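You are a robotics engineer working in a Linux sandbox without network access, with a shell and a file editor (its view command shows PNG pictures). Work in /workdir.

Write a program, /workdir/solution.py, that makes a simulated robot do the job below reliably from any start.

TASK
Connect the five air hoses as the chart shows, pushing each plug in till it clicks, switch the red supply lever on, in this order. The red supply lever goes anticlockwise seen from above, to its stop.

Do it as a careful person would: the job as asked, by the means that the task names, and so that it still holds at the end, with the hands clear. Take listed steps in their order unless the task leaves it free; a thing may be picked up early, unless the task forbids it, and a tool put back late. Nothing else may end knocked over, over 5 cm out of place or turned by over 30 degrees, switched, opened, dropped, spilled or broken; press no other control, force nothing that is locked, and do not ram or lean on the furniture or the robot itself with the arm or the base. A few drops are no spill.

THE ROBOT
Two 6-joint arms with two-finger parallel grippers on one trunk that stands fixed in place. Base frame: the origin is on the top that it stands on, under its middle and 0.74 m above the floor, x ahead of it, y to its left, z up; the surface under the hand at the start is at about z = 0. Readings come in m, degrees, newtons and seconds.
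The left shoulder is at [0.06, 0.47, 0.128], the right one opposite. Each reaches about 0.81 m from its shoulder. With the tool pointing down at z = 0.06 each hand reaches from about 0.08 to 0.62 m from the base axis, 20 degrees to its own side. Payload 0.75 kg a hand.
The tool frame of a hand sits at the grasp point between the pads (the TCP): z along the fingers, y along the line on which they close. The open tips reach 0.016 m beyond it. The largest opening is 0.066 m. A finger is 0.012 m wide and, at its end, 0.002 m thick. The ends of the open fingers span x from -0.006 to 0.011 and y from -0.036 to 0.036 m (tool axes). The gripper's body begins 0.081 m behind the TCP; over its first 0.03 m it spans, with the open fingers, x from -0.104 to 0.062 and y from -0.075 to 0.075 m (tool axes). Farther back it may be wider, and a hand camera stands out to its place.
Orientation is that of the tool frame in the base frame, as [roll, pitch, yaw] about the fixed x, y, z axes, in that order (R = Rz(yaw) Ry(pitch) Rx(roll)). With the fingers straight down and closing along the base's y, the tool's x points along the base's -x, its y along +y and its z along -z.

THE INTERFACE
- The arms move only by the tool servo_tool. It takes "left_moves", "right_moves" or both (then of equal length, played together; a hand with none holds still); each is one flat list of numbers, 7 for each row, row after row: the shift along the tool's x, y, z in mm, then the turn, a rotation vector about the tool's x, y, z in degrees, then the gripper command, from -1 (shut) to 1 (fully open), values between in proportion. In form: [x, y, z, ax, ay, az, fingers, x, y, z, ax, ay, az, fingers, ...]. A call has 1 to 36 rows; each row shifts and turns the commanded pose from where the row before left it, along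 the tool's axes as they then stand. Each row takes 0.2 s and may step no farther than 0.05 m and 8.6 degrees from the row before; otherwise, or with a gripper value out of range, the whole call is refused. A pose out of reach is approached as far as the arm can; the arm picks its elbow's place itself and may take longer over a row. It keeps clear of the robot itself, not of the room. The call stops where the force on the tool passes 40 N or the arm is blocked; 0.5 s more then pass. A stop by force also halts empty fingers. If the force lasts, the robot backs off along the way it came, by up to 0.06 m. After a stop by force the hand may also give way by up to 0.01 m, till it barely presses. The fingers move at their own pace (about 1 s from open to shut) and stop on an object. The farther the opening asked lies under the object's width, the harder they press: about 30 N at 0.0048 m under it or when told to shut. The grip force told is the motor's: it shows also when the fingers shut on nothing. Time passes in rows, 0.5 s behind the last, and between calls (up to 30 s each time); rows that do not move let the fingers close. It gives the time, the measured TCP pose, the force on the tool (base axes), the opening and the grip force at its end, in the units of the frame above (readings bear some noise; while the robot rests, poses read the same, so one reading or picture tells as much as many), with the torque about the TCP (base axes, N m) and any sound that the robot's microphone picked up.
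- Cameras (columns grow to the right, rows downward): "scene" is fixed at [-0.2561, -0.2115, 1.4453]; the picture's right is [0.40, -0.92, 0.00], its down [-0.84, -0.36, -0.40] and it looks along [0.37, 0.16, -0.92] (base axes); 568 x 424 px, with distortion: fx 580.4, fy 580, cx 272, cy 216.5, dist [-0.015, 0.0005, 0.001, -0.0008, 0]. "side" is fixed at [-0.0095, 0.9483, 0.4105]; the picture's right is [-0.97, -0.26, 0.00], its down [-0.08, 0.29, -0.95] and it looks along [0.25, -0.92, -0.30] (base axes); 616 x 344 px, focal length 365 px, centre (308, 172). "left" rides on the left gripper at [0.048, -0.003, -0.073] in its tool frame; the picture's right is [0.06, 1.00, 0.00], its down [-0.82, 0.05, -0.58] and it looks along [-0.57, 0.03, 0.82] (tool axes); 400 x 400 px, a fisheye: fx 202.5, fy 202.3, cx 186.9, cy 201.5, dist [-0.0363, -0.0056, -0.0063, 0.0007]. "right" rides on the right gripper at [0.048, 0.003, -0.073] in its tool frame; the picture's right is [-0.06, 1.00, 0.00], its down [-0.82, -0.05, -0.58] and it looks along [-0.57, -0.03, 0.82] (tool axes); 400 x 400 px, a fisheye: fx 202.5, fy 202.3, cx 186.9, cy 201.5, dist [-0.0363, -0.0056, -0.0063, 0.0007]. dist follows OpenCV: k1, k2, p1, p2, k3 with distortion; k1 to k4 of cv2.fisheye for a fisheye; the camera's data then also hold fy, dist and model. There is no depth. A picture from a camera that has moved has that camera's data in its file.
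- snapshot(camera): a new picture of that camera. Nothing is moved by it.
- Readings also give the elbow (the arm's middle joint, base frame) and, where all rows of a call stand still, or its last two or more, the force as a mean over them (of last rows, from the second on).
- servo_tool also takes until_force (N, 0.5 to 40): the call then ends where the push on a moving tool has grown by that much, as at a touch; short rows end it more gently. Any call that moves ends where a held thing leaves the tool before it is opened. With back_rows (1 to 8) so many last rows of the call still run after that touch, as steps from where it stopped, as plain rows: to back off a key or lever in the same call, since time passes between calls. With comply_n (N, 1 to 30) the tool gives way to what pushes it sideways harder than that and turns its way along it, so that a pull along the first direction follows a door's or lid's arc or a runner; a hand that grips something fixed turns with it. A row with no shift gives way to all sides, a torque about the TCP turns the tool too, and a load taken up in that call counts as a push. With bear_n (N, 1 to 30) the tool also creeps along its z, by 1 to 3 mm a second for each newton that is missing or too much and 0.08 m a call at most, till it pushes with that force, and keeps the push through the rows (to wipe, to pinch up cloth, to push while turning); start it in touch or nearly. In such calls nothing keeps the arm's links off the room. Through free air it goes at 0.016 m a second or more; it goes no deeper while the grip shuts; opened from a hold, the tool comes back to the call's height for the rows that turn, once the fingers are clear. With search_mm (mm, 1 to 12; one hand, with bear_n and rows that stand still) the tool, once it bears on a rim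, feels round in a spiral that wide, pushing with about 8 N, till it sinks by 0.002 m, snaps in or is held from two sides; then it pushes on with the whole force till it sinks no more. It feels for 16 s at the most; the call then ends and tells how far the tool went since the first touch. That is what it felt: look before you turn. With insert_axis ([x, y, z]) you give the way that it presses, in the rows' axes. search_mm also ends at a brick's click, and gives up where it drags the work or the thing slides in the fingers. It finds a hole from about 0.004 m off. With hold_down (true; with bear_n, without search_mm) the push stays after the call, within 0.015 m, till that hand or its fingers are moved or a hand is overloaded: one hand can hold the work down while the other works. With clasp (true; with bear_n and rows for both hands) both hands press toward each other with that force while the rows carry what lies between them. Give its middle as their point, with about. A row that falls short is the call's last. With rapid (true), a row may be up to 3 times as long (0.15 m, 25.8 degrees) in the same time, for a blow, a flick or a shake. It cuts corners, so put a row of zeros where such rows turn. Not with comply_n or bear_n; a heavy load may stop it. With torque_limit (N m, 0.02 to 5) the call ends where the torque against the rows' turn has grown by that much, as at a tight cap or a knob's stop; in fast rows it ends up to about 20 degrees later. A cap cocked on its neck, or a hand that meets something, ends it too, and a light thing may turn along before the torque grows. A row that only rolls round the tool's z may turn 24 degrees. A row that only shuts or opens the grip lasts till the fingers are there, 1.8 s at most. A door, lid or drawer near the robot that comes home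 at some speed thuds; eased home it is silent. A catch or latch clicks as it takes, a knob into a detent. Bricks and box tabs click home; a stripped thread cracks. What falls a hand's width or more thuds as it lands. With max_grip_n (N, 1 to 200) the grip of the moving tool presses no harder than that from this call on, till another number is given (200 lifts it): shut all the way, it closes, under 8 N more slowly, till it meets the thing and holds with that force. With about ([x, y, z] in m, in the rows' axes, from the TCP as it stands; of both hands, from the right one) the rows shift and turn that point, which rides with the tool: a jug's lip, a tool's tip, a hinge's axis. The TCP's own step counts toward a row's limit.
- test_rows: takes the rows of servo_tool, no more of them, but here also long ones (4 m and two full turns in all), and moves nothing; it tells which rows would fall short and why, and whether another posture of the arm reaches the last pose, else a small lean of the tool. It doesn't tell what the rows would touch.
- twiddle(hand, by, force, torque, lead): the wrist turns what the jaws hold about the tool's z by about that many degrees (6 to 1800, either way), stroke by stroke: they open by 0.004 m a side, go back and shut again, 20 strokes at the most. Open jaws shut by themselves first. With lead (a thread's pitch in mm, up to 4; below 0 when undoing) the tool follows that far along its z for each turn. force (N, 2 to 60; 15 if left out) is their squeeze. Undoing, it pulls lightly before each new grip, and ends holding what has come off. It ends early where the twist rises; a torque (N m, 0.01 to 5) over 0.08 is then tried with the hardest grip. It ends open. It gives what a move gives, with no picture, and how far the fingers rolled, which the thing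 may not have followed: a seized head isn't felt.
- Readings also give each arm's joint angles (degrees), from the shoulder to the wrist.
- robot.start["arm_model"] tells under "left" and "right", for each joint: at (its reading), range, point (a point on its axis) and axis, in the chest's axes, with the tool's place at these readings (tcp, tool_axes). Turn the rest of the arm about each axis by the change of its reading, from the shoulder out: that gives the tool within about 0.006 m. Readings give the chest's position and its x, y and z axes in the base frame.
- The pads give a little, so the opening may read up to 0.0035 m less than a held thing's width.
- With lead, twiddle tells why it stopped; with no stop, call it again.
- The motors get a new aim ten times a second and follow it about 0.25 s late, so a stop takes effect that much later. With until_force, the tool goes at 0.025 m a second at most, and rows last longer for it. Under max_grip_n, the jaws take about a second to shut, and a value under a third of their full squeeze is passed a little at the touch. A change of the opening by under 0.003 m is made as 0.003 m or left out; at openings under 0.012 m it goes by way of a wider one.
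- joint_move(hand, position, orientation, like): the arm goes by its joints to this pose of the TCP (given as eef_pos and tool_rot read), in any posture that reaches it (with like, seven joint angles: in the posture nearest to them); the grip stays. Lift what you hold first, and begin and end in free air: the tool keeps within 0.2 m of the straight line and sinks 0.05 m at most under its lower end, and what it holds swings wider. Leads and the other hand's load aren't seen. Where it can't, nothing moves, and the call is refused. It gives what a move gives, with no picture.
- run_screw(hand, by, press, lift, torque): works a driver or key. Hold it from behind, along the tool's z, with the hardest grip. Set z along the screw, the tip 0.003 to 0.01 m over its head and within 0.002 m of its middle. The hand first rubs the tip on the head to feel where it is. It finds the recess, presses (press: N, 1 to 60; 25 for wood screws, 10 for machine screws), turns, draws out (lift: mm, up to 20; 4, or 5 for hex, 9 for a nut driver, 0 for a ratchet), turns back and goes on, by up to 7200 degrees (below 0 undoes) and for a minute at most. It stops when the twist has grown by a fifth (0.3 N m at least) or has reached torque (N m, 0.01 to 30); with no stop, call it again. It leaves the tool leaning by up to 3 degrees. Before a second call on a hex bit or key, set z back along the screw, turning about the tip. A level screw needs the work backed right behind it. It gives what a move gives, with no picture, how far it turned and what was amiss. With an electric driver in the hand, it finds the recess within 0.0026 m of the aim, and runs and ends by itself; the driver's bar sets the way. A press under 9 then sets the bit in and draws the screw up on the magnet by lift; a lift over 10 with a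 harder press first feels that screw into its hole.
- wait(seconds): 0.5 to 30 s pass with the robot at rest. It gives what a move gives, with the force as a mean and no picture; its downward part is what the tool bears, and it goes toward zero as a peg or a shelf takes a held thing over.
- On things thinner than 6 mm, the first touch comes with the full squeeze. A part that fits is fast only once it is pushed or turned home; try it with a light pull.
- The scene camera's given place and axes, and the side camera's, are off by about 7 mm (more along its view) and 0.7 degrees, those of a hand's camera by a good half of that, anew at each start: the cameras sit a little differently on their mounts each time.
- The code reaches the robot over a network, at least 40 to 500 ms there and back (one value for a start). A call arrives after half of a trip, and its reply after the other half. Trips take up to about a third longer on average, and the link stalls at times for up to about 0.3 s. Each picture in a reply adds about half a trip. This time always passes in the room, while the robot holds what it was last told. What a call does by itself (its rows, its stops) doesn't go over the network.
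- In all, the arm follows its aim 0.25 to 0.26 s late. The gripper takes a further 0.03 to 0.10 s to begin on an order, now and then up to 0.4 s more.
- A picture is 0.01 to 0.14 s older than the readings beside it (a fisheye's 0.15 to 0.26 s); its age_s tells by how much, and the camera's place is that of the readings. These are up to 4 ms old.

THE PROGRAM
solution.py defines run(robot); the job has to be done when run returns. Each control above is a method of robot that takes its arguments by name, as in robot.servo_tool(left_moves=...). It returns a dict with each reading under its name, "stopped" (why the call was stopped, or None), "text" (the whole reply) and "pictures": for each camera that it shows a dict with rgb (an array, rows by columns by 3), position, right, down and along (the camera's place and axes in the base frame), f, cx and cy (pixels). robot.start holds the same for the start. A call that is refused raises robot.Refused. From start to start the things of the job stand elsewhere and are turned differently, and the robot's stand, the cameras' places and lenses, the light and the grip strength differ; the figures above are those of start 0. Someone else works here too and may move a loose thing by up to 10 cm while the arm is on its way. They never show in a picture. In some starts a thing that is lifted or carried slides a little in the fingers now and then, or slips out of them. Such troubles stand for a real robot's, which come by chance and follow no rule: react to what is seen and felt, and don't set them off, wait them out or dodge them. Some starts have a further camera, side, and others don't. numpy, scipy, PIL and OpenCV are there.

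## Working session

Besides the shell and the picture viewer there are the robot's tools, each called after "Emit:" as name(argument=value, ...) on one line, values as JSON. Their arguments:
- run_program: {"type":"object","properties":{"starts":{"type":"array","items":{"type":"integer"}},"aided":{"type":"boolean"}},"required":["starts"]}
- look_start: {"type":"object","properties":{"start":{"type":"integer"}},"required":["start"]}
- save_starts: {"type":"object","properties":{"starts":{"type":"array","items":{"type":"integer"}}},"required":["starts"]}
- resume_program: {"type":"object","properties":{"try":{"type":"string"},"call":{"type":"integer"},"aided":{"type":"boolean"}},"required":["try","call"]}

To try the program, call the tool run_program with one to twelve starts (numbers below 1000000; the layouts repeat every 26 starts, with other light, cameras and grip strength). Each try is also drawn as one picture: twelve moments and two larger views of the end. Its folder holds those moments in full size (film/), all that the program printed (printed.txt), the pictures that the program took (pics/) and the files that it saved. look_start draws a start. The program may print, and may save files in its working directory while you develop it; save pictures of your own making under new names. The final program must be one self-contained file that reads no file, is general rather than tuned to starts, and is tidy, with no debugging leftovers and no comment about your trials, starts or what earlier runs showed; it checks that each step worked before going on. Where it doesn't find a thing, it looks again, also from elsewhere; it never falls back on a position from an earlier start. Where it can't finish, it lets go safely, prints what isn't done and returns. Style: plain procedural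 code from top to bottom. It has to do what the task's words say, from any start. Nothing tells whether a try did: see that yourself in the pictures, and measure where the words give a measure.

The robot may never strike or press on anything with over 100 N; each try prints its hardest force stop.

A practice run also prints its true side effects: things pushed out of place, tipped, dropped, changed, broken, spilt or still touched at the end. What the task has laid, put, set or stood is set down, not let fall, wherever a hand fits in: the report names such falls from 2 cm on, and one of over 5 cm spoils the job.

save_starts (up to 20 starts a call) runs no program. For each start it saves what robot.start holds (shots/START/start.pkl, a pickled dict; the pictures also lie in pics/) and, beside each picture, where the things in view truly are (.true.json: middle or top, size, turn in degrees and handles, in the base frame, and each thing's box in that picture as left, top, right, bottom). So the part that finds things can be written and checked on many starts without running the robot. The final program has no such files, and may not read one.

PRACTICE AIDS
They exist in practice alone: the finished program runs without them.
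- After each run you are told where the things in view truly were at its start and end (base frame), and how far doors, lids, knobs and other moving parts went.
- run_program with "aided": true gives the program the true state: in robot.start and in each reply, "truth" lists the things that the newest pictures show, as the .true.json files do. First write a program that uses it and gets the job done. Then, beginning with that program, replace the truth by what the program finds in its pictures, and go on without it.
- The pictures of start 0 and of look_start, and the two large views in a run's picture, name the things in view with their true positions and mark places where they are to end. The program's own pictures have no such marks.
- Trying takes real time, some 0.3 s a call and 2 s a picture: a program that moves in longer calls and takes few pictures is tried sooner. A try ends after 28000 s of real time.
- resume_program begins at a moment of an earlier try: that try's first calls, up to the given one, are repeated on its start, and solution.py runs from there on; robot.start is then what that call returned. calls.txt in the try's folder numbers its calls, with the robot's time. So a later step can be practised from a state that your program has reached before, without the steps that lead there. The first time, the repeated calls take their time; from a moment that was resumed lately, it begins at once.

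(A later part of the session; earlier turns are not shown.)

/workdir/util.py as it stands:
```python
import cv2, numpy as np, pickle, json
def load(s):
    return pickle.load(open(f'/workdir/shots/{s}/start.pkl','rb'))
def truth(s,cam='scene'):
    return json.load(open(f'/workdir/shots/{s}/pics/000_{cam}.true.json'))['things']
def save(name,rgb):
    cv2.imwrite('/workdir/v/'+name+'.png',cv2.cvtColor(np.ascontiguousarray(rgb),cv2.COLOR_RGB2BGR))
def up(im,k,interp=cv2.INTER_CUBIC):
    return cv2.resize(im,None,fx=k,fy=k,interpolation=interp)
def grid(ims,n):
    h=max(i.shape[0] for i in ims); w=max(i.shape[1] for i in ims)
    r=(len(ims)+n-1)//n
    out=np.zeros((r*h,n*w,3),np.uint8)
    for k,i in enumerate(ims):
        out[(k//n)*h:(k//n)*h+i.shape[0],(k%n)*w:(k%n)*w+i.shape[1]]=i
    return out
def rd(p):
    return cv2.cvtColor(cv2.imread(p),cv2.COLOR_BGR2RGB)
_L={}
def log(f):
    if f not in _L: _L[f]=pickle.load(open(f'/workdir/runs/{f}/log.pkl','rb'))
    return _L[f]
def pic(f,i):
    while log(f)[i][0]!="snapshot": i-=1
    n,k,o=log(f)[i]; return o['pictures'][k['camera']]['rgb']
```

```bash
cd /workdir; cat src/30_calib.py; cat build.py; python3 build.py dev; grep -c . solution.py; cp -r src src_025
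```

```text
# ---------------------------------------------------------------- calibration

ERROR_SPREAD = np.r_[np.radians([0.8, 0.7, 0.7, 2.0, 2.0, 2.5]), 0.004, 0.004, 0.006, np.radians([0.5] * 3)]
LENS_KEYS = ('hand', 'q', 'model', 'f', 'fy', 'cx', 'cy', 'dist')


def calibrate(job):
    """Adjust both arms' errors, the rail's pose and the places of lying plugs to all sightings."""
    arms = [job.arms[hand] for hand in HANDS]
    guess = np.r_[arms[0].errors, arms[1].errors, job.rail, np.ravel([place[:2] for place in job.marks])]
    expected = np.r_[np.zeros(24), guess[24:]]
    spread = np.r_[ERROR_SPREAD, ERROR_SPREAD, 0.03, 0.03, 4.0, np.full(len(guess) - 27, 0.03)]
    ports = [[PORT_X, y, PORT_Z] for y in PORT_Y]
    known = {}

    def misfit(numbers):
        marks = numbers[27:].reshape(-1, 2)
        places = np.vstack([from_rail(numbers[24:27], ports), np.c_[marks, np.full(len(marks), LYING_Z)]])
        parts = []
        for arm, errors in zip(arms, numbers[:24].reshape(2, 12)):
            views = [view for view in job.views if view.cam['hand'] == arm.hand]
            key = (arm.hand, errors.tobytes())
            if key not in known:
                known[key] = [true_camera(arm, view.cam, errors) for view in views]
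            for view, cam in zip(views, known[key]):
                parts.append((project(cam, places[view.marks]) - view.pixels) / view.blur)
            if arm.corner_pixels and views:
                on_tool = placed_camera(arm, views[0].cam, np.zeros(3), np.eye(3), errors)
                parts.append((project(on_tool, FINGER_CORNERS) - arm.corner_pixels) / 0.5)
        pixels = np.concatenate([part.ravel() for part in parts])
        return np.r_[pixels / (1 + (pixels / 2.5) ** 2) ** 0.3, (numbers - expected) / spread]

    numbers = least_squares(misfit, guess, x_scale=spread, max_nfev=25, ftol=1e-4).x
    arms[0].errors, arms[1].errors, job.rail = numbers[:12], numbers[12:24], numbers[24:27]
    job.marks = [np.r_[xy, LYING_Z] for xy in numbers[27:].reshape(-1, 2)]


def add_view(job, cam, marks, pixels, blur):
    """Note where landmarks were seen: the ports come first in their numbering, then job.marks."""
    if len(marks):
        cam = {key: value for key, value in cam.items() if key in LENS_KEYS}
        job.views.append(Record(cam=cam, marks=list(marks), pixels=np.array(pixels), blur=blur))


def sight_ports(job, cam):
    """Note the bores that a picture shows between the fingers."""
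    ports, pixels = [], []
    for port in range(len(PORT_Y)):
        place = port_place(job.rail, port)
        if port not in job.seated and abs(unit(place - cam['position']) @ cam['right']) < 0.5:
            for _, pixel, score in find_bores(cam, job.rail, place, 0.016, 0.016)[:1]:
                if score > 0.68:
                    ports.append(port)
                    pixels.append(pixel)
    add_view(job, cam, ports, pixels, 0.5)
    return len(ports)


def sight_valve_end(job, cam, ports):
    """Tell two neighbouring ports by this: only one of them sits on the blue block."""
    middle = (port_place(job.rail, ports[0]) + port_place(job.rail, ports[1])) / 2
    bores = [bore for bore in find_bores(cam, job.rail, middle, 0.1, 0.035) if bore[2] > 0.68]
    bores.sort(key=lambda bore: -to_rail(job.rail, bore[0])[1])
    blue = colour_maps(cam['image'], 3)['blue']
    beside = np.array([[[0.01, y, z] for y in (-0.014, 0.014) for z in (-0.008, 0.0)]]) @ attitude(job.rail[2]).T
    on_blue = [sample(cam, blue, bore[0] + beside).mean() > 0.4 for bore in bores]
    wanted = [MAIN_VALVE[0][1] < PORT_Y[port] < MAIN_VALVE[1][1] for port in ports]
    for i in range(len(bores) - 1):
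        gap = np.linalg.norm(bores[i][0] - bores[i + 1][0]) / (PORT_Y[ports[0]] - PORT_Y[ports[1]])
        if on_blue[i:i + 2] == wanted and 0.7 < gap < 1.4:
            add_view(job, cam, ports, [bores[i][1], bores[i + 1][1]], 0.5)
            return True
    return False


def look_from(job, arm, place, yaw=0.0, pitch=0.0):
    """Go there over the top of everything with open fingers and take a picture."""
    arm.opening, angles = FULL_OPENING, (yaw, 0, pitch)
    legs = [(place, angles, 0.045)]
    if min(arm.place[2], place[2]) < 0.13 and np.linalg.norm((arm.place - place)[:2]) > 0.16:
        legs = [([*arm.place[:2], max(arm.place[2], 0.15)], arm.angles, 0.045),
                ([*place[:2], max(place[2], 0.15)], angles, 0.045)] + legs
    move(job, arm, *legs, rest=2)
    return snapshot(job, arm)


def lookout(arm):
    """Where a hand waits out of the other's way and sees its half of the bench."""
    return np.array([0.27, 0.28 * arm.side, 0.28])


def get_bearings(job):
    """Find the rail roughly and read the chart, from as many places as it takes."""
    for arm in job.arms.values():
        move(job, arm, ([0.27, 0.31 * arm.side, 0.33], (0, 0, 0), 0.045))
    cams = [dict(job.robot.snapshot(camera='scene')['pictures']['scene'])]
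    cams[0]['image'] = balanced(cams[0]['rgb'])
    views = [((0.3, 0.08, 0.28), 25), ((0.33, 0.05, 0.33), 50), ((0.34, 0.0, 0.27), 60), ((0.27, 0.08, 0.25), 35),
             ((0.36, 0.08, 0.36), 45), ((0.33, 0.0, 0.3), 55), ((0.3, 0.05, 0.2), 65)]
    while True:
        if job.rail is None:
            job.rail = find_main_valve(cams[-1])
        if job.rail is not None:
            job.wiring = next(filter(None, (read_chart(cam, job.rail) for cam in cams)), None)
        if job.wiring or not views:
            break
        arm, (place, pitch) = job.arms['left'], views.pop(0)
        cams.append(look_from(job, arm, within_reach(arm, np.array(place), (0, 0, pitch)), 0, pitch))
    if not job.wiring:
        raise Unfinished('the valve rail was not found' if job.rail is None else 'the chart could not be read')
    print('The chart says:', ', '.join('%s %s to %s' % (colour, PORT_NAMES[first], PORT_NAMES[second])
                                       for colour, (first, second) in job.wiring.items()))


def survey(job):
    """Calibrate each hand along its part of the rail, then on the plugs seen from several sides."""
    pictures = []
    for arm, ends, others in ((job.arms['left'], (3, 4), (0, 2, 5)), (job.arms['right'], (7, 8), (9, 6))):
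        def before(y, back, height):
            place = from_rail(job.rail, [PORT_X - back, y, height])
            return within_reach(arm, place, (0, 0, 0))

        middle, cams = (PORT_Y[ends[0]] + PORT_Y[ends[1]]) / 2, []
        for aside, back in ((0, 0.09), (0.03, 0.11), (-0.03, 0.11), (0, 0.07), (0.06, 0.09), (-0.06, 0.09)):
            cams.append(look_from(job, arm, before(middle + aside, back, 0.085), job.rail[2]))
            if sight_valve_end(job, cams[-1], ends):
                break
        else:
            raise Unfinished('the ports were not found')
        calibrate(job)
        stops = [(PORT_Y[port], 0.06, 0.07, 0) for port in others[::-1]]
        stops += [(PORT_Y[others[0]] - 0.05 * arm.side, 0.14, 0.13, -25), (middle, 0.14, 0.13, 25)]
        for y, back, height, yaw in stops:
            cams.append(look_from(job, arm, before(y, back, height), job.rail[2] + yaw * arm.side))
            if sight_ports(job, cams[-1]):
                calibrate(job)
        for x, y, yaw in ((0.2, 0.06, 100), (0.2, 0.1, -10), (0.26, 0.27, -100)):
            cams.append(look_from(job, arm, np.array([x, y * arm.side, 0.2]), yaw * arm.side))
        cams.append(look_from(job, arm, lookout(arm), 0, LOOKOUT_PITCH))
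        learn_fingers(arm, cams)
        calibrate(job)
        pictures += cams
    colours = []
    for cam in pictures:
        cam = true_camera(job.arms[cam['hand']], cam)
        plugs = [plug for plug in find_plugs(job, cam) if plug.plain]
        marks = []
        for plug in plugs:
            near = [i for i, place in enumerate(job.marks)
                    if colours[i] == plug.colour and np.linalg.norm(place - plug.place) < 0.03]
            if not near:
                colours.append(plug.colour)
                job.marks.append(plug.place)
            marks.append(len(PORT_Y) + (near[0] if near else len(colours) - 1))
        add_view(job, cam, marks, [plug.pixel for plug in plugs], 0.7)
    calibrate(job)
import sys,glob
mode=sys.argv[1]
t=''.join(open(f).read() for f in sorted(glob.glob('/workdir/src/*.py')))
open('/workdir/core.py','w').write(t+'\n\n'+open('/workdir/devhelp.py').read())
for extra in sys.argv[2:]: t+='\n\n'+open(extra).read()
if mode=='dev': t+='\n\n'+open('/workdir/devhelp.py').read()+open('/workdir/dev.py').read()
else: t=''.join(l for l in t.splitlines(True) if not l.rstrip().endswith('#dev'))
open('/workdir/solution.py','w').write(t)
compile(t,'solution.py','exec')
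1688
```

Emit:
run_program(starts=[118,128,107,104,113,116,105,106,108], aided=true)

```text
start 118: the program ran to its end; ended at 1576 s after 782 calls; force stops 0; side effects: none; picture: runs/025_start118/film.png
truly, at the start (base frame, m): green air hose middle [0.298, 0.225, 0.003]; green hose plug middle [0.304, 0.408, 0.008], turned 93.0 degrees; green hose plug middle [0.291, 0.043, 0.008], turned 36.0 degrees; blue air hose middle [0.256, -0.259, 0.003]; blue hose plug middle [0.309, -0.083, 0.008], turned -139.0 degrees; blue hose plug middle [0.197, -0.433, 0.008], turned -112.0 degrees; yellow air hose middle [0.171, 0.126, 0.003]; yellow hose plug middle [0.163, 0.309, 0.008], turned 37.0 degrees; yellow hose plug middle [0.18, -0.057, 0.008], turned 51.0 degrees; red air hose middle [0.245, 0.235, 0.003]; red hose plug middle [0.258, 0.417, 0.008], turned 55.0 degrees; red hose plug middle [0.232, 0.052, 0.008], turned 40.0 degrees; black air hose middle [0.233, -0.172, 0.005]; black hose plug middle [0.193, 0.006, 0.008], turned -175.0 degrees; black hose plug middle [0.27, -0.351, 0.008], turned 65.0 degrees; red supply lever middle [0.419, 0.155, 0.09], turned to 0.0 degrees (shut 0.0, open 90.0)
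truly, at the end (base frame, m): green air hose middle [0.263, 0.233, 0.024]; green hose plug middle [0.362, 0.264, 0.045], turned 96.0 degrees; green hose plug middle [0.362, 0.194, 0.045], turned 107.0 degrees; blue air hose middle [0.264, 0.08, 0.025]; blue hose plug middle [0.361, 0.144, 0.045], turned -129.0 degrees; blue hose plug middle [0.362, 0.027, 0.045], turned 101.0 degrees; yellow air hose middle [0.284, 0.194, 0.035]; yellow hose plug middle [0.362, 0.309, 0.045], turned -78.0 degrees; yellow hose plug middle [0.362, 0.074, 0.045], turned 94.0 degrees; red air hose middle [-0.109, 0.063, -0.09]; red hose plug middle [-0.122, 0.07, -0.266], turned 50.0 degrees; black air hose middle [0.273, -0.157, 0.032]; black hose plug middle [0.362, -0.066, 0.045], turned -90.0 degrees; black hose plug middle [0.362, -0.253, 0.045], turned -90.0 degrees; red supply lever middle [0.419, 0.155, 0.09], turned to 0.0 degrees (shut 0.0, open 90.0); circuit chart middle [0.573, -0.031, 0.133], turned -90.0 degrees
truly, parts that move: red supply lever turns from 0 (shut) to 90 (open) degrees: 0 at the start, 0 to 0 on the way, 0 at the end
seated 8 notseated 0 stops 2 | Not done: not connected: red hose to MAIN 4, red hose to CYLINDER A; the supply lever is left off | cpu 153 wall 2342 rss 378

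start 128: the program ran to its end; ended at 1570 s after 754 calls; force stops 0; side effects: none; picture: runs/025_start128/film.png
truly, at the start (base frame, m): green air hose middle [0.263, 0.155, 0.003]; green hose plug middle [0.257, 0.338, 0.008], turned 98.0 degrees; green hose plug middle [0.269, -0.028, 0.008], turned 39.0 degrees; blue air hose middle [0.068, -0.105, 0.003]; blue hose plug middle [0.095, 0.076, 0.008], turned 58.0 degrees; blue hose plug middle [0.041, -0.286, 0.008], turned 28.0 degrees; yellow air hose middle [0.19, 0.145, 0.004]; yellow hose plug middle [0.21, 0.327, 0.008], turned 84.0 degrees; yellow hose plug middle [0.175, -0.037, 0.008], turned -14.0 degrees; red air hose middle [0.202, 0.282, 0.003]; red hose plug middle [0.208, 0.465, 0.008], turned -135.0 degrees; red hose plug middle [0.197, 0.1, 0.008], turned -8.0 degrees; black air hose middle [0.249, -0.223, 0.003]; black hose plug middle [0.23, -0.041, 0.008], turned 101.0 degrees; black hose plug middle [0.267, -0.405, 0.008], turned 43.0 degrees; red supply lever middle [0.369, 0.155, 0.09], turned to 0.0 degrees (shut 0.0, open 90.0)
truly, at the end (base frame, m): green air hose middle [0.213, 0.231, 0.024]; green hose plug middle [0.312, 0.264, 0.045], turned -127.0 degrees; green hose plug middle [0.312, 0.194, 0.045], turned 112.0 degrees; blue air hose middle [0.232, 0.098, 0.032]; blue hose plug middle [0.312, 0.144, 0.045], turned -90.0 degrees; blue hose plug middle [0.312, 0.027, 0.045], turned 89.0 degrees; yellow air hose middle [0.234, 0.192, 0.034]; yellow hose plug middle [0.312, 0.309, 0.045], turned -91.0 degrees; yellow hose plug middle [0.312, 0.074, 0.045], turned 71.0 degrees; red air hose middle [0.215, -0.08, 0.026]; red hose plug middle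 [0.312, -0.019, 0.045], turned 83.0 degrees; red hose plug middle [0.312, -0.139, 0.045], turned -51.0 degrees; black air hose middle [0.224, -0.155, 0.027]; black hose plug middle [0.312, -0.066, 0.045], turned 85.0 degrees; black hose plug middle [0.312, -0.253, 0.045], turned -104.0 degrees; red supply lever middle [0.383, 0.169, 0.09], turned to 90.0 degrees (shut 0.0, open 90.0)
truly, parts that move: red supply lever turns from 0 (shut) to 90 (open) degrees: 0 at the start, 0 to 90 on the way, 90 at the end
seated 10 notseated 0 stops 2 | All five hoses are connected and the supply is on. | cpu 138 wall 2439 rss 297

start 107: the program ran to its end; ended at 2296 s after 1161 calls; force stops 0; side effects: none; picture: runs/025_start107/film.png
truly, at the start (base frame, m): green air hose middle [0.271, 0.136, 0.003]; green hose plug middle [0.253, 0.318, 0.008], turned 107.0 degrees; green hose plug middle [0.28, -0.046, 0.008], turned 48.0 degrees; blue air hose middle [0.285, -0.288, 0.003]; blue hose plug middle [0.261, -0.106, 0.008], turned 75.0 degrees; blue hose plug middle [0.31, -0.469, 0.008], turned 45.0 degrees; yellow air hose middle [0.133, 0.109, 0.003]; yellow hose plug middle [0.113, 0.289, 0.008], turned 140.0 degrees; yellow hose plug middle [0.202, -0.058, 0.008], turned -156.0 degrees; red air hose middle [0.274, 0.296, 0.003]; red hose plug middle [0.256, 0.478, 0.008], turned 62.0 degrees; red hose plug middle [0.291, 0.114, 0.008], turned 41.0 degrees; black air hose middle [0.146, -0.182, 0.009]; black hose plug middle [0.223, -0.02, 0.009], turned 58.0 degrees; black hose plug middle [0.108, -0.36, 0.008], turned -3.0 degrees; red supply lever middle [0.369, 0.105, 0.09], turned to 0.0 degrees (shut 0.0, open 90.0)
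truly, at the end (base frame, m): green air hose middle [0.213, 0.181, 0.024]; green hose plug middle [0.312, 0.214, 0.045], turned -99.0 degrees; green hose plug middle [0.312, 0.144, 0.045], turned 89.0 degrees; blue air hose middle [0.148, 0.036, 0.018]; blue hose plug middle [-0.007, -0.055, 0.008], turned -18.0 degrees; blue hose plug middle [0.312, 0.094, 0.045], turned 108.0 degrees; yellow air hose middle [0.234, 0.145, 0.034]; yellow hose plug middle [0.312, 0.259, 0.045], turned 102.0 degrees; yellow hose plug middle [0.312, 0.024, 0.045], turned 94.0 degrees; red air hose middle [0.215, -0.125, 0.028]; red hose plug middle [0.312, -0.069, 0.045], turned 90.0 degrees; red hose plug middle [0.312, -0.189, 0.045], turned 91.0 degrees; black air hose middle [0.223, -0.205, 0.028]; black hose plug middle [0.312, -0.116, 0.045], turned -23.0 degrees; black hose plug middle [0.312, -0.303, 0.045], turned 174.0 degrees; red supply lever middle [0.369, 0.105, 0.09], turned to 0.0 degrees (shut 0.0, open 90.0)
truly, parts that move: red supply lever turns from 0 (shut) to 90 (open) degrees: 0 at the start, 0 to 0 on the way, 0 at the end
seated 9 notseated 0 stops 1 | Not done: not connected: blue hose to MAIN 1; the supply lever is left off | cpu 197 wall 3109 rss 443

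start 104: the program ran to its end; ended at 1172 s after 641 calls; force stops 0; side effects: none; picture: runs/025_start104/film.png
truly, at the start (base frame, m): green air hose middle [0.302, 0.149, 0.003]; green hose plug middle [0.281, 0.33, 0.008], turned 100.0 degrees; green hose plug middle [0.316, -0.033, 0.008], turned -90.0 degrees; blue air hose middle [0.259, -0.111, 0.007]; blue hose plug middle [0.277, 0.071, 0.008], turned 177.0 degrees; blue hose plug middle [0.215, -0.289, 0.008], turned -14.0 degrees; yellow air hose middle [0.125, 0.202, 0.003]; yellow hose plug middle [0.167, 0.38, 0.008], turned 33.0 degrees; yellow hose plug middle [0.083, 0.023, 0.008], turned 47.0 degrees; red air hose middle [0.266, 0.301, 0.003]; red hose plug middle [0.271, 0.484, 0.008], turned 57.0 degrees; red hose plug middle [0.261, 0.119, 0.008], turned 42.0 degrees; black air hose middle [0.265, -0.135, 0.003]; black hose plug middle [0.25, 0.046, 0.008], turned 128.0 degrees; black hose plug middle [0.284, -0.315, 0.008], turned 79.0 degrees; red supply lever middle [0.419, 0.155, 0.09], turned to 0.0 degrees (shut 0.0, open 90.0)
truly, at the end (base frame, m): green air hose middle [0.263, 0.232, 0.024]; green hose plug middle [0.362, 0.264, 0.045], turned -115.0 degrees; green hose plug middle [0.362, 0.194, 0.045], turned 88.0 degrees; blue air hose middle [0.264, 0.086, 0.029]; blue hose plug middle [0.362, 0.144, 0.045], turned 90.0 degrees; blue hose plug middle [0.362, 0.027, 0.045], turned 90.0 degrees; yellow air hose middle [0.283, 0.194, 0.035]; yellow hose plug middle [0.362, 0.309, 0.045], turned 90.0 degrees; yellow hose plug middle [0.362, 0.074, 0.045], turned 88.0 degrees; red air hose middle [0.265, -0.079, 0.028]; red hose plug middle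 [0.362, -0.139, 0.045], turned 32.0 degrees; red hose plug middle [0.362, -0.019, 0.045], turned -106.0 degrees; black air hose middle [0.273, -0.154, 0.028]; black hose plug middle [0.362, -0.066, 0.045], turned 82.0 degrees; black hose plug middle [0.362, -0.253, 0.045], turned 90.0 degrees; red supply lever middle [0.433, 0.169, 0.09], turned to 90.0 degrees (shut 0.0, open 90.0)
truly, parts that move: red supply lever turns from 0 (shut) to 90 (open) degrees: 0 at the start, 0 to 90 on the way, 90 at the end
seated 10 notseated 0 stops 2 | All five hoses are connected and the supply is on. | cpu 139 wall 1962 rss 294

start 113: the program ran to its end; ended at 992 s after 571 calls; force stops 0; side effects: none; picture: runs/025_start113/film.png
truly, at the start (base frame, m): green air hose middle [0.309, 0.304, 0.003]; green hose plug middle [0.291, 0.487, 0.008], turned 101.0 degrees; green hose plug middle [0.326, 0.122, 0.008], turned 43.0 degrees; blue air hose middle [0.122, -0.162, 0.003]; blue hose plug middle [0.089, 0.018, 0.008], turned 77.0 degrees; blue hose plug middle [0.155, -0.342, 0.008], turned 47.0 degrees; yellow air hose middle [0.168, 0.201, 0.003]; yellow hose plug middle [0.172, 0.384, 0.008], turned 44.0 degrees; yellow hose plug middle [0.165, 0.018, 0.008], turned 57.0 degrees; red air hose middle [0.149, 0.135, 0.003]; red hose plug middle [0.143, 0.318, 0.008], turned 61.0 degrees; red hose plug middle [0.155, -0.048, 0.008], turned 46.0 degrees; black air hose middle [0.229, -0.233, 0.003]; black hose plug middle [0.245, -0.05, 0.008], turned 90.0 degrees; black hose plug middle [0.213, -0.415, 0.008], turned 33.0 degrees; red supply lever middle [0.419, 0.155, 0.09], turned to 0.0 degrees (shut 0.0, open 90.0)
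truly, at the end (base frame, m): green air hose middle [0.263, 0.236, 0.024]; green hose plug middle [0.362, 0.264, 0.045], turned -62.0 degrees; green hose plug middle [0.362, 0.194, 0.045], turned 78.0 degrees; blue air hose middle [0.265, 0.091, 0.027]; blue hose plug middle [0.362, 0.144, 0.045], turned 90.0 degrees; blue hose plug middle [0.362, 0.027, 0.045], turned 90.0 degrees; yellow air hose middle [0.284, 0.194, 0.035]; yellow hose plug middle [0.362, 0.309, 0.045], turned -66.0 degrees; yellow hose plug middle [0.362, 0.074, 0.045], turned 79.0 degrees; red air hose middle [0.27, -0.061, 0.027]; red hose plug middle [0.362, -0.019, 0.045], turned -99.0 degrees; red hose plug middle [0.362, -0.139, 0.045], turned 45.0 degrees; black air hose middle [0.273, -0.155, 0.028]; black hose plug middle [0.362, -0.066, 0.045], turned 90.0 degrees; black hose plug middle [0.362, -0.253, 0.045], turned 91.0 degrees; red supply lever middle [0.433, 0.169, 0.09], turned to 90.0 degrees (shut 0.0, open 90.0)
truly, parts that move: red supply lever turns from 0 (shut) to 90 (open) degrees: 0 at the start, 0 to 90 on the way, 90 at the end
seated 10 notseated 0 stops 2 | All five hoses are connected and the supply is on. | cpu 95 wall 1577 rss 354

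start 116: the program ran to its end; ended at 1862 s after 989 calls; force stops 0; side effects: none; picture: runs/025_start116/film.png
truly, at the start (base frame, m): green air hose middle [0.218, 0.233, 0.003]; green hose plug middle [0.235, 0.415, 0.008], turned 90.0 degrees; green hose plug middle [0.201, 0.051, 0.008], turned 32.0 degrees; blue air hose middle [0.184, -0.305, 0.003]; blue hose plug middle [0.185, -0.122, 0.008], turned 67.0 degrees; blue hose plug middle [0.183, -0.488, 0.008], turned 37.0 degrees; yellow air hose middle [0.2, 0.346, 0.003]; yellow hose plug middle [0.236, 0.525, 0.008], turned 35.0 degrees; yellow hose plug middle [0.163, 0.166, 0.008], turned 49.0 degrees; red air hose middle [0.041, 0.133, 0.003]; red hose plug middle [0.011, 0.313, 0.008], turned 69.0 degrees; red hose plug middle [0.07, -0.048, 0.008], turned 54.0 degrees; black air hose middle [0.125, -0.172, 0.003]; black hose plug middle [0.126, 0.011, 0.008], turned 95.0 degrees; black hose plug middle [0.124, -0.355, 0.008], turned 37.0 degrees; red supply lever middle [0.319, 0.155, 0.09], turned to 0.0 degrees (shut 0.0, open 90.0)
truly, at the end (base frame, m): green air hose middle [0.166, 0.234, 0.022]; green hose plug middle [0.262, 0.264, 0.045], turned -90.0 degrees; green hose plug middle [0.262, 0.194, 0.045], turned -78.0 degrees; blue air hose middle [0.165, 0.091, 0.029]; blue hose plug middle [0.262, 0.144, 0.045], turned 4.0 degrees; blue hose plug middle [0.262, 0.027, 0.045], turned -90.0 degrees; yellow air hose middle [0.184, 0.193, 0.034]; yellow hose plug middle [0.262, 0.309, 0.045], turned -67.0 degrees; yellow hose plug middle [0.262, 0.074, 0.045], turned 64.0 degrees; red air hose middle [0.165, -0.074, 0.028]; red hose plug middle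 [0.262, -0.019, 0.045], turned 90.0 degrees; red hose plug middle [0.262, -0.139, 0.045], turned 90.0 degrees; black air hose middle [0.173, -0.154, 0.03]; black hose plug middle [0.262, -0.066, 0.045], turned -89.0 degrees; black hose plug middle [0.262, -0.253, 0.045], turned 121.0 degrees; red supply lever middle [0.333, 0.169, 0.09], turned to 90.0 degrees (shut 0.0, open 90.0)
truly, parts that move: red supply lever turns from 0 (shut) to 90 (open) degrees: 0 at the start, 0 to 90 on the way, 90 at the end
seated 10 notseated 0 stops 7 | All five hoses are connected and the supply is on. | cpu 183 wall 2724 rss 362

start 105: the program ran to its end; ended at 1097 s after 570 calls; force stops 0; side effects: none; picture: runs/025_start105/film.png
truly, at the start (base frame, m): green air hose middle [0.351, 0.288, 0.003]; green hose plug middle [0.354, 0.471, 0.008], turned 94.0 degrees; green hose plug middle [0.347, 0.105, 0.008], turned 37.0 degrees; blue air hose middle [0.082, -0.136, 0.003]; blue hose plug middle [0.098, 0.047, 0.008], turned 62.0 degrees; blue hose plug middle [0.066, -0.318, 0.008], turned 32.0 degrees; yellow air hose middle [0.212, 0.14, 0.003]; yellow hose plug middle [0.205, 0.323, 0.008], turned 49.0 degrees; yellow hose plug middle [0.219, -0.043, 0.008], turned 62.0 degrees; red air hose middle [0.315, 0.219, 0.003]; red hose plug middle [0.316, 0.402, 0.008], turned 59.0 degrees; red hose plug middle [0.314, 0.036, 0.008], turned 44.0 degrees; black air hose middle [0.228, -0.188, 0.003]; black hose plug middle [0.167, -0.015, 0.008], turned 114.0 degrees; black hose plug middle [0.289, -0.36, 0.008], turned 57.0 degrees; red supply lever middle [0.419, 0.155, 0.09], turned to 0.0 degrees (shut 0.0, open 90.0)
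truly, at the end (base frame, m): green air hose middle [0.263, 0.234, 0.024]; green hose plug middle [0.362, 0.264, 0.045], turned 101.0 degrees; green hose plug middle [0.362, 0.194, 0.045], turned -34.0 degrees; blue air hose middle [0.265, 0.09, 0.026]; blue hose plug middle [0.362, 0.144, 0.045], turned 90.0 degrees; blue hose plug middle [0.362, 0.027, 0.045], turned 87.0 degrees; yellow air hose middle [0.284, 0.194, 0.035]; yellow hose plug middle [0.362, 0.309, 0.045], turned 93.0 degrees; yellow hose plug middle [0.362, 0.074, 0.045], turned -165.0 degrees; red air hose middle [0.265, -0.076, 0.027]; red hose plug middle [0.362, -0.019, 0.045], turned 100.0 degrees; red hose plug middle [0.362, -0.139, 0.045], turned -90.0 degrees; black air hose middle [0.273, -0.156, 0.028]; black hose plug middle [0.362, -0.066, 0.045], turned 101.0 degrees; black hose plug middle [0.362, -0.253, 0.045], turned 114.0 degrees; red supply lever middle [0.433, 0.169, 0.09], turned to 90.0 degrees (shut 0.0, open 90.0)
truly, parts that move: red supply lever turns from 0 (shut) to 90 (open) degrees: 0 at the start, 0 to 90 on the way, 90 at the end
seated 10 notseated 0 stops 0 | All five hoses are connected and the supply is on. | cpu 103 wall 1754 rss 278

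start 106: the program ran to its end; ended at 1494 s after 831 calls; force stops 0; side effects: none; picture: runs/025_start106/film.png
truly, at the start (base frame, m): green air hose middle [0.301, 0.303, 0.003]; green hose plug middle [0.348, 0.479, 0.008], turned 151.0 degrees; green hose plug middle [0.274, 0.122, 0.008], turned 1.0 degrees; blue air hose middle [0.23, -0.152, 0.003]; blue hose plug middle [0.277, 0.025, 0.008], turned 52.0 degrees; blue hose plug middle [0.182, -0.329, 0.008], turned 22.0 degrees; yellow air hose middle [0.058, 0.147, 0.003]; yellow hose plug middle [0.042, 0.329, 0.008], turned 52.0 degrees; yellow hose plug middle [0.074, -0.035, 0.008], turned 65.0 degrees; red air hose middle [0.247, 0.218, 0.003]; red hose plug middle [0.293, 0.396, 0.008], turned 49.0 degrees; red hose plug middle [0.206, 0.04, 0.008], turned 20.0 degrees; black air hose middle [0.267, -0.282, 0.003]; black hose plug middle [0.267, -0.099, 0.008], turned 95.0 degrees; black hose plug middle [0.265, -0.465, 0.008], turned 37.0 degrees; red supply lever middle [0.369, 0.155, 0.09], turned to 0.0 degrees (shut 0.0, open 90.0)
truly, at the end (base frame, m): green air hose middle [0.213, 0.233, 0.024]; green hose plug middle [0.312, 0.264, 0.045], turned -79.0 degrees; green hose plug middle [0.312, 0.194, 0.045], turned -133.0 degrees; blue air hose middle [0.215, 0.09, 0.025]; blue hose plug middle [0.312, 0.144, 0.045], turned 89.0 degrees; blue hose plug middle [0.312, 0.027, 0.045], turned 73.0 degrees; yellow air hose middle [0.234, 0.192, 0.034]; yellow hose plug middle [0.312, 0.309, 0.045], turned -87.0 degrees; yellow hose plug middle [0.312, 0.074, 0.045], turned 57.0 degrees; red air hose middle [0.217, -0.065, 0.029]; red hose plug middle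 [0.312, -0.019, 0.045], turned 11.0 degrees; red hose plug middle [0.312, -0.139, 0.045], turned -139.0 degrees; black air hose middle [0.223, -0.156, 0.028]; black hose plug middle [0.312, -0.066, 0.045], turned 90.0 degrees; black hose plug middle [0.312, -0.253, 0.045], turned -113.0 degrees; red supply lever middle [0.383, 0.169, 0.09], turned to 90.0 degrees (shut 0.0, open 90.0)
truly, parts that move: red supply lever turns from 0 (shut) to 90 (open) degrees: 0 at the start, 0 to 90 on the way, 90 at the end
seated 10 notseated 1 stops 1 | All five hoses are connected and the supply is on. | cpu 154 wall 2332 rss 346

start 108: the program ran to its end; ended at 1386 s after 713 calls; force stops 0; side effects: none; picture: runs/025_start108/film.png
truly, at the start (base frame, m): green air hose middle [0.307, 0.179, 0.003]; green hose plug middle [0.299, 0.362, 0.008], turned 120.0 degrees; green hose plug middle [0.314, -0.004, 0.008], turned 23.0 degrees; blue air hose middle [0.075, -0.12, 0.003]; blue hose plug middle [0.054, 0.062, 0.008], turned 73.0 degrees; blue hose plug middle [0.097, -0.302, 0.008], turned 43.0 degrees; yellow air hose middle [0.205, 0.31, 0.003]; yellow hose plug middle [0.205, 0.493, 0.008], turned 46.0 degrees; yellow hose plug middle [0.205, 0.127, 0.008], turned 60.0 degrees; red air hose middle [0.342, 0.305, 0.003]; red hose plug middle [0.35, 0.488, 0.008], turned 67.0 degrees; red hose plug middle [0.354, 0.123, 0.008], turned 26.0 degrees; black air hose middle [0.224, -0.239, 0.003]; black hose plug middle [0.237, -0.056, 0.008], turned 91.0 degrees; black hose plug middle [0.211, -0.421, 0.008], turned 34.0 degrees; red supply lever middle [0.419, 0.155, 0.09], turned to 0.0 degrees (shut 0.0, open 90.0)
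truly, at the end (base frame, m): green air hose middle [0.263, 0.233, 0.024]; green hose plug middle [0.362, 0.264, 0.045], turned -103.0 degrees; green hose plug middle [0.362, 0.194, 0.045], turned 86.0 degrees; blue air hose middle [0.264, 0.09, 0.029]; blue hose plug middle [0.362, 0.144, 0.045], turned 130.0 degrees; blue hose plug middle [0.362, 0.027, 0.045], turned -55.0 degrees; yellow air hose middle [0.285, 0.195, 0.034]; yellow hose plug middle [0.362, 0.309, 0.045], turned -90.0 degrees; yellow hose plug middle [0.362, 0.074, 0.045], turned 78.0 degrees; red air hose middle [0.27, -0.064, 0.028]; red hose plug middle [0.362, -0.139, 0.045], turned -90.0 degrees; red hose plug middle [0.362, -0.019, 0.045], turned -87.0 degrees; black air hose middle [0.272, -0.157, 0.03]; black hose plug middle [0.362, -0.066, 0.045], turned 90.0 degrees; black hose plug middle [0.362, -0.253, 0.045], turned 90.0 degrees; red supply lever middle [0.433, 0.169, 0.09], turned to 90.0 degrees (shut 0.0, open 90.0)
truly, parts that move: red supply lever turns from 0 (shut) to 90 (open) degrees: 0 at the start, 0 to 90 on the way, 90 at the end
seated 10 notseated 1 stops 2 | All five hoses are connected and the supply is on. | cpu 133 wall 2196 rss 288
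```

```bash
cd /workdir; cat summ.py; python3 summ.py runs/025_start118 2>&1 | cut -c1-260
```

```text
# compact story of a run: one line for each move
import sys,re
for f in sys.argv[1:]:
    print('==',f); L=open(f'/workdir/runs/{f}/dev.txt').read().splitlines(); cur=''; pics=[]; last=''; pre=''; presses=[]
    def flush_press():
        global cur,presses
        if presses and max(p[0] for p in presses)>0:
            m=max(presses,key=lambda p:p[0]); cur+=' P(%d%s,%.0f%s)'%(m[0],'r'*any(p[3] for p in presses),max(p[1] for p in presses),'!' if presses[-1][2] else '')
        presses=[]
    for l in L:
        s=l.strip()
        if s.startswith('press'):
            g=re.match(r'press \S+ (\d+) \[\s*(\S+)',s); presses.append((int(g[1]),float(g[2]),'SNAP' in s,'ROCK' in s)); continue
        if s.startswith('[pic'): last=s.split()[1]; continue
        if not s.startswith('STOPPED'): flush_press()
        if re.match(r'\d+ (left|right)',s):
            print(cur); s=re.sub(r'array|grasp |cost |\(|\)|\[|\]|,','',s); s=re.sub(r'\s+',' ',s); s=re.sub(r'\b0\.','.',s); s=re.sub(r'(\d)\. ',r'\1 ',s); s=re.sub(r' \.0(38|31|26) ',' ',s)
            s=re.sub(r'(\.\d\d)\d',r'\1',s)
            cur=pre+'#'+last+' '+s.split(' ',1)[1].replace('left','L').replace('right','R').replace('SUPPLY ','').replace('CYLINDER ','C').replace('START ','S').replace('MAIN ','M'); pre=''
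        elif s.startswith('look'): pre+=''.join('%s>%s '%(b[:3],a[:3]) for a,b in re.findall(r"'(\w+)', '(\w+)'",s)); pre+='' if s.split()[1]=='3' else 'k'+s.split()[1]+' '
        elif s.startswith('closer'): pre+='(gone %s #%s) '%(s.split()[1],last) if s.endswith('None') else ''
        elif s.startswith('down'):
            g=re.search(r'gap (\S+).*?(width (\S+))? ?lifted (\S+)',s); cur+=(' w%s/%s'%(g[3],g[4]) if g and not 16.5<float(g[4])<17.5 else '') if g else ' '+s[:40]
        elif s.startswith('held'):
            g=re.search(r'\] \[\s*(\S+)\s+(\S+)',s); cur+=' h%s(%s)'%(last,'%.0f'%float(g[2]) if 'True' in s else 'UNSEEN')
        elif s.startswith('STOPPED'): cur+=' <%s>'%('b' if 'block' in s else 'short' if 'short' in s else 'F'+''.join(re.findall(r'(\d+) N',s)[:1]) if 'force' in s else 'left')
        elif s.startswith('NOT'): cur+=' FAIL'
        elif s.startswith('not seen'): cur+=' notseen#%s %s'%(last,s[9:])
        elif s.startswith('again'): cur+=' again'+s[5:]
        elif s.startswith('hose '): cur+=' off'+''.join(s.split()[1:])
        elif s.startswith('pinch'): cur+=' pinch'+s.split()[1]
        elif s.startswith('inspect'):
            w=s.split(); cur+=' i%s=%s'%(w[1],w[2]) + ('#'+last if w[2]=='None' or float(w[2])>2 else '') if w[2]=='None' or float(w[2])>1.2 else '.'
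        elif 'come out' in s: cur+=' OUT'
        elif s.startswith(('Not done','All five','Traceback','lever now','Look','The lever')): cur+=' | '+s[:50]
    print(cur)
== runs/025_start118
Traceback (most recent call last):
  File "/workdir/summ.py", line 4, in <module>
    print('==',f); L=open(f'/workdir/runs/{f}/dev.txt').read().splitlines(); cur=''; pics=[]; last=''; pre=''; presses=[]
                     ~~~~^^^^^^^^^^^^^^^^^^^^^^^^^^^^^^
FileNotFoundError: [Errno 2] No such file or directory: '/workdir/runs/runs/025_start118/dev.txt'
```

```bash
cd /workdir; python3 summ.py runs/025_start107 2>&1 | cut -c1-260; cat story.py
```

```text
== runs/025_start107
Traceback (most recent call last):
  File "/workdir/summ.py", line 4, in <module>
    print('==',f); L=open(f'/workdir/runs/{f}/dev.txt').read().splitlines(); cur=''; pics=[]; last=''; pre=''; presses=[]
                     ~~~~^^^^^^^^^^^^^^^^^^^^^^^^^^^^^^
FileNotFoundError: [Errno 2] No such file or directory: '/workdir/runs/runs/025_start107/dev.txt'
# python3 story.py folder [first last] : top views (mosaic of the lookout pictures) at each look of a run
from core import *; from util import *
import sys,re
f=sys.argv[1]; L=open(f'runs/{f}/dev.txt').read().splitlines(); lg=log(f)
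groups=[];cur=[]
for l in L:
    s=l.strip()
    if s.startswith('[pic'): cur.append(int(s.split()[1]))
    elif s.startswith('look'):
        groups.append(cur[-int(s.split()[1]):]); cur=[]
a,b=(int(sys.argv[2]),int(sys.argv[3])) if len(sys.argv)>3 else (0,99)
arms={h:make_arm(lg[0][2],h) for h in HANDS}
g=plane_grid([0.45,0.5,0.012],[-1,0,0],[0,-1,0],(0,0.47),(0,0.96),0.0019)
ims=[]
for grp in groups[a:b]:
    acc=np.zeros(g.shape,np.float32); w=np.zeros(g.shape[:2],np.float32)
    for i in grp:
        h=lg[i][1]['camera']; cam=lg[i][2]['pictures'][h]
        if h=='scene': continue
        uv=project(cam,g); im=balanced(cam['rgb'])
        free=np.ones((400,400),np.float32)
        cv2.fillPoly(free,[np.array([[0,215],[125,152],[135,165],[75,330],[100,399],[0,399]]),np.array([[399,215],[245,152],[238,165],[305,330],[280,399],[399,399]])],0)
        rr=np.hypot(*(np.mgrid[:400,:400]-np.array([200,190])[:,None,None])); free[rr>195]=0
        ww=sample(cam,free,g)/np.linalg.norm(g-cam['position'],axis=2)**2
        better=ww>w; acc[better]=sample(cam,im,g)[better]; w=np.maximum(w,ww)
    out=np.clip(acc*140,0,255).astype(np.uint8); cv2.putText(out,'%d #%d'%(groups.index(grp),grp[0]),(2,16),0,0.6,(255,255,0),2); ims.append(out)
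save('a',grid(ims,3))
```

```bash
cd /workdir; python3 summ.py 025_start118 025_start107 2>&1 | cut -c1-260
```

```text
== 025_start118

bla>blu k4 #51 L red .23 .05 86 . 10 .0 11.6 -> .08 .29 -147
bla>blu k7 #85 L green .30 .39 86 . 10 .2 4.2 -> S1 h99(10) P(23,16!)
bla>blu k7 #139 L green .28 .05 -34 . 10 .2 3.7 -> P1 h153(10) P(23,15!)
bla>blu k7 #195 R blue .30 -.09 74 . 10 1.8 11.7 -> .23 .05 85
bla>blu #215 L blue .22 .05 84 . 10 .1 8.2 -> P2 h229(10) P(23,15!)
bla>blu k4 #259 L black .21 .01 -94 . 10 2.4 9.2 -> .08 -.11 129 <b>
bla>blu k7 #297 R black .25 -.33 -76 . 10 .4 13.9 -> .23 -.35 -87
bla>blu #317 R blue .2 -.13 88 . 10 2.2 16.1 -> .12 -.01 -106
bla>blu #337 R black .16 .11 90 . 20 1.1 14.5 -> .05 -.11 140 w14.7/14.7
blu>yel #357 L blue .12 -.02 -94 . 10 .4 .4 -> M1 h371(10) <b> P(23,16!)
k7 #425 L yellow .16 .29 91 . 10 .0 .0 -> S2 h440(10) P(23,15!)
k7 #480 L yellow .16 .05 -105 . 10 .4 .4 -> M14 h494(10) P(18,15!)
#519 R black .24 -.39 -78 . 10 .2 2.2 -> CB h533(10) P(23r,18!)
#560 R black .05 -.09 143 . 20 .4 .4 -> M2 h574(19) P(4,0) h590(19) P(18,15!)
#615 L red .28 .53 82 . 10 .0 6.2 -> .14 -.03 -79........ | Not done: not connected: red hose to MAIN 4, red h
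== 025_start107

#49 R blue .26 -.11 -84 . 10 .5 9.9 -> .08 -.23 101
blu>bla #69 L red .28 .12 -84 12 10 5.8 13.8 -> .05 .25 -97 w16.6/16.3
blu>bla k7 #104 L green .20 .29 117 . . .4 10.6 -> S1 h118(0) P(18,15!)
blu>bla k7 #157 L green .27 -.02 -43 . 10 .4 5.8 -> P1 h171(10) P(23,16!)
blu>bla k7 #213 R blue .31 -.46 -19 . 10 .5 11.3 -> .11 .09 50
k12 #273 R black .21 -.02 52 . 10 .0 9.4 -> 'TUG' .18 -.07 -.03 -.15 off[-0.0.0.]0.7544160157442094 pinch0.7
k12 #331 L yellow .11 .27 85 . 10 .5 8.5 -> S2 h345(10) P(4,1) h361(10) P(23r,16!)
k7 #402 L yellow .18 -.01 -85 . 10 .2 8.2 -> M14 h416(12) P(4,1) h432(12) <b> P(23,17!)
k12 #498 R black .19 -.17 71 . 10 .2 7.6 -> .11 -.07 63
k12 #556 R black .11 -.06 66 . 10 .1 10.5 -> M2 h570(10) P(23,18!)
k12 #634 R black .01 -.28 53 . -15 2.2 11.1 -> .23 -.30 -55
k12 #692 R black .23 -.30 -45 . 10 .0 .0 -> CB h706(10) P(23,17!)
k12 #772 L red .04 .24 -99 . 10 2.4 11.3 -> .11 -.11 -106
k12 #832 R red .10 -.10 -94 -12 10 2.4 6.4 -> CA h847(10) P(23,18!)
k12 #909 R red .13 .08 101 . 10 .0 12.9 -> 'TUG' .14 .02 -.03 -.15 off[1.0.2-0.]0.6940875172615052 pinch2.2
k12 #965 R red .11 -.06 73 . 10 .3 .3 -> M4 h979(10) P(23,17!)
k12 #1045 L blue .11 .08 66 . 10 .4 12.9 -> P2 h1059(10) P(23,16!)......... | Not done: not connected: blue hose to MAIN 1; the 
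```

```bash
cd /workdir; python3 story.py 025_start118 6 18
```

```text
(no output)
```

View /workdir/v/a.png

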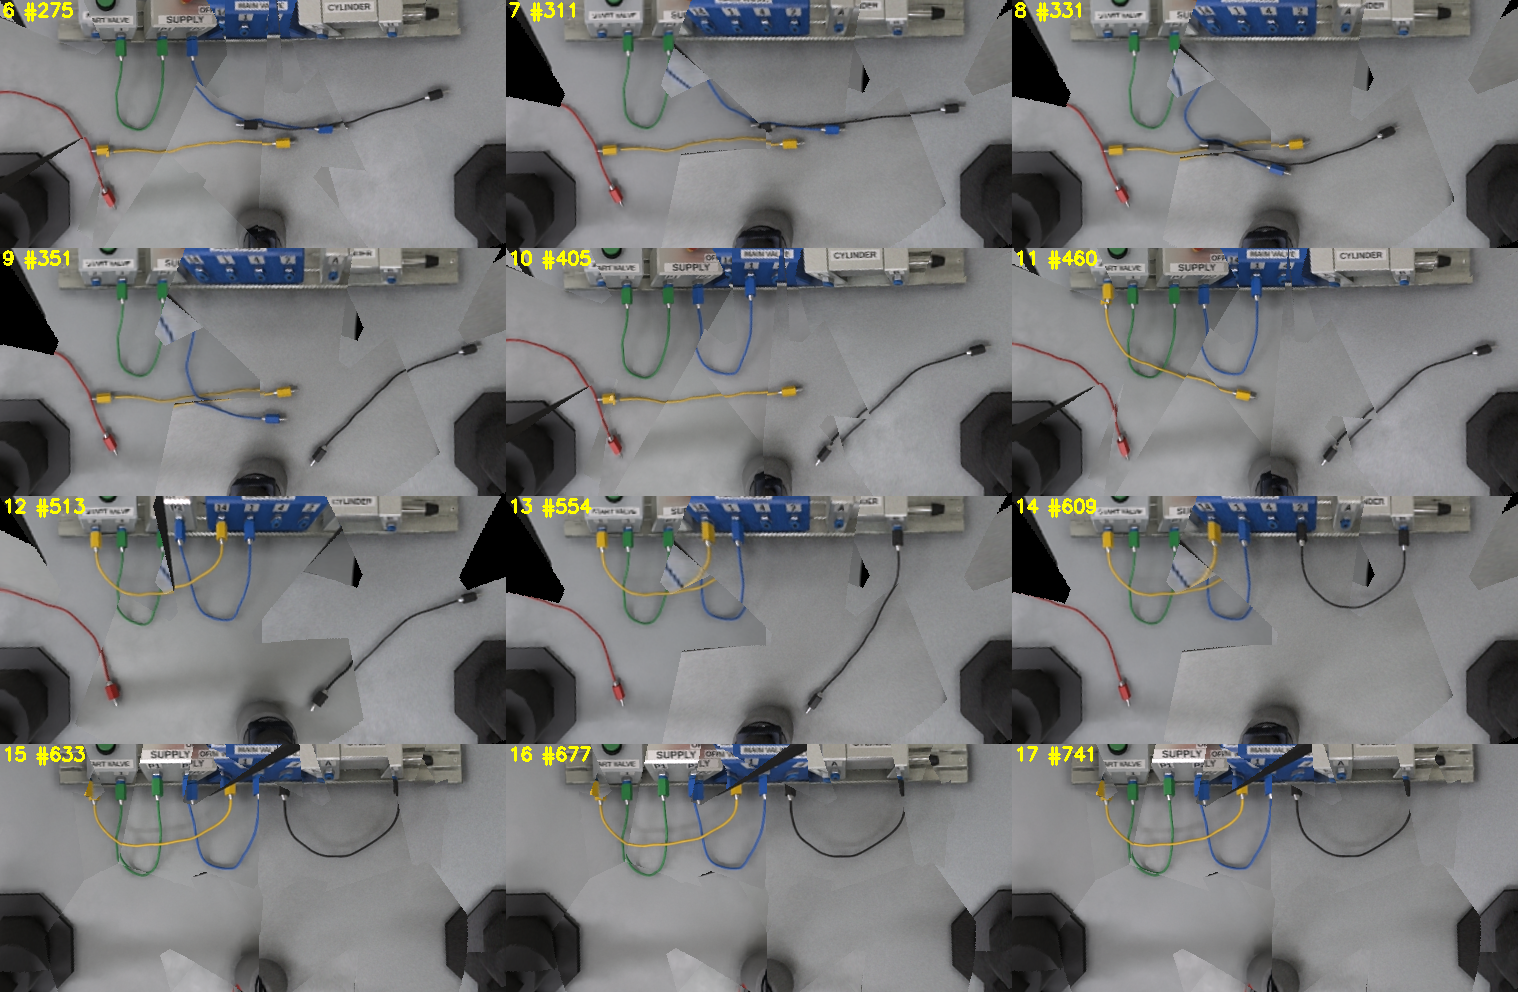

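```bash
cd /workdir; grep -n -A14 "red \[0.28" runs/025_start118/dev.txt | cut -c1-220 | tail -40; cat pics.py; python3 - <<'E'
from util import *
lg=log('025_start118')
for i in range(610,640):
    name,args,rep=lg[i][:3]
    t=rep.get('truth')
    s=''
    if t: s=[(o.get('name'),np.round(o.get('middle',o.get('top')),3).tolist()) for o in t if 'red' in o.get('name','') and 'lever' not in o.get('name','')]
    print(i,name,args.get('camera',''),np.round(rep.get('left_eef_pos',[0]),3),rep.get('left_gripper_width'),rep.get('heard',''),s)
E
```

```text
406:  closer red [0.28  0.531] cost 6.4 -> (array([0.282, 0.531]), 82)
407:1196 left red [0.282 0.531] [82.  0. 10.] 0.038 grasp 0.0 cost 6.2 -> (array([ 0.14, -0.03]), -79) 
408-   down [-0.4 -0.2  0.7] gap 2.6 [-0.1 -0.5  4. ] width 17.0 lifted 17.0
409-   [pic 630 left]
410-   [pic 633 left]
411-   [pic 634 right]
412-   [pic 636 right]
413-   [pic 640 left]
414-   [pic 644 right]
415-   [pic 648 left]
416-   [pic 652 right]
417-   [pic 656 left]
418-   [pic 660 right]
419-   [pic 664 left]
420-   [pic 668 right]
421-   [pic 672 left]
# python3 pics.py folder:i,j,k folder:i ...  [-s scale] [-n cols]
from util import *; import sys
a=sys.argv[1:]; s=1.0; n=3; crop=None
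if '-s' in a: i=a.index('-s'); s=float(a[i+1]); del a[i:i+2]
if '-n' in a: i=a.index('-n'); n=int(a[i+1]); del a[i:i+2]
if '-c' in a: a.remove('-c'); crop=(slice(110,290),slice(120,260))
ims=[]
for x in a:
    f,I=x.split(':')
    for i in I.split(','):
        im=pic(f,int(i)); im=up(im[crop] if crop else im,s).copy(); cv2.putText(im,f[-2:]+' '+i,(2,14),0,0.5,(255,255,0),1); ims.append(im)
save('a',grid(ims,n))Traceback (most recent call last):
  File "<stdin>", line 7, in <module>
    return _wrapfunc(a, 'round', decimals=decimals, out=out)
    return _wrapit(obj, method, *args, **kwds)
    result = getattr(arr, method)(*args, **kwds)
TypeError: unsupported operand type(s) for *: 'NoneType' and 'float'
```

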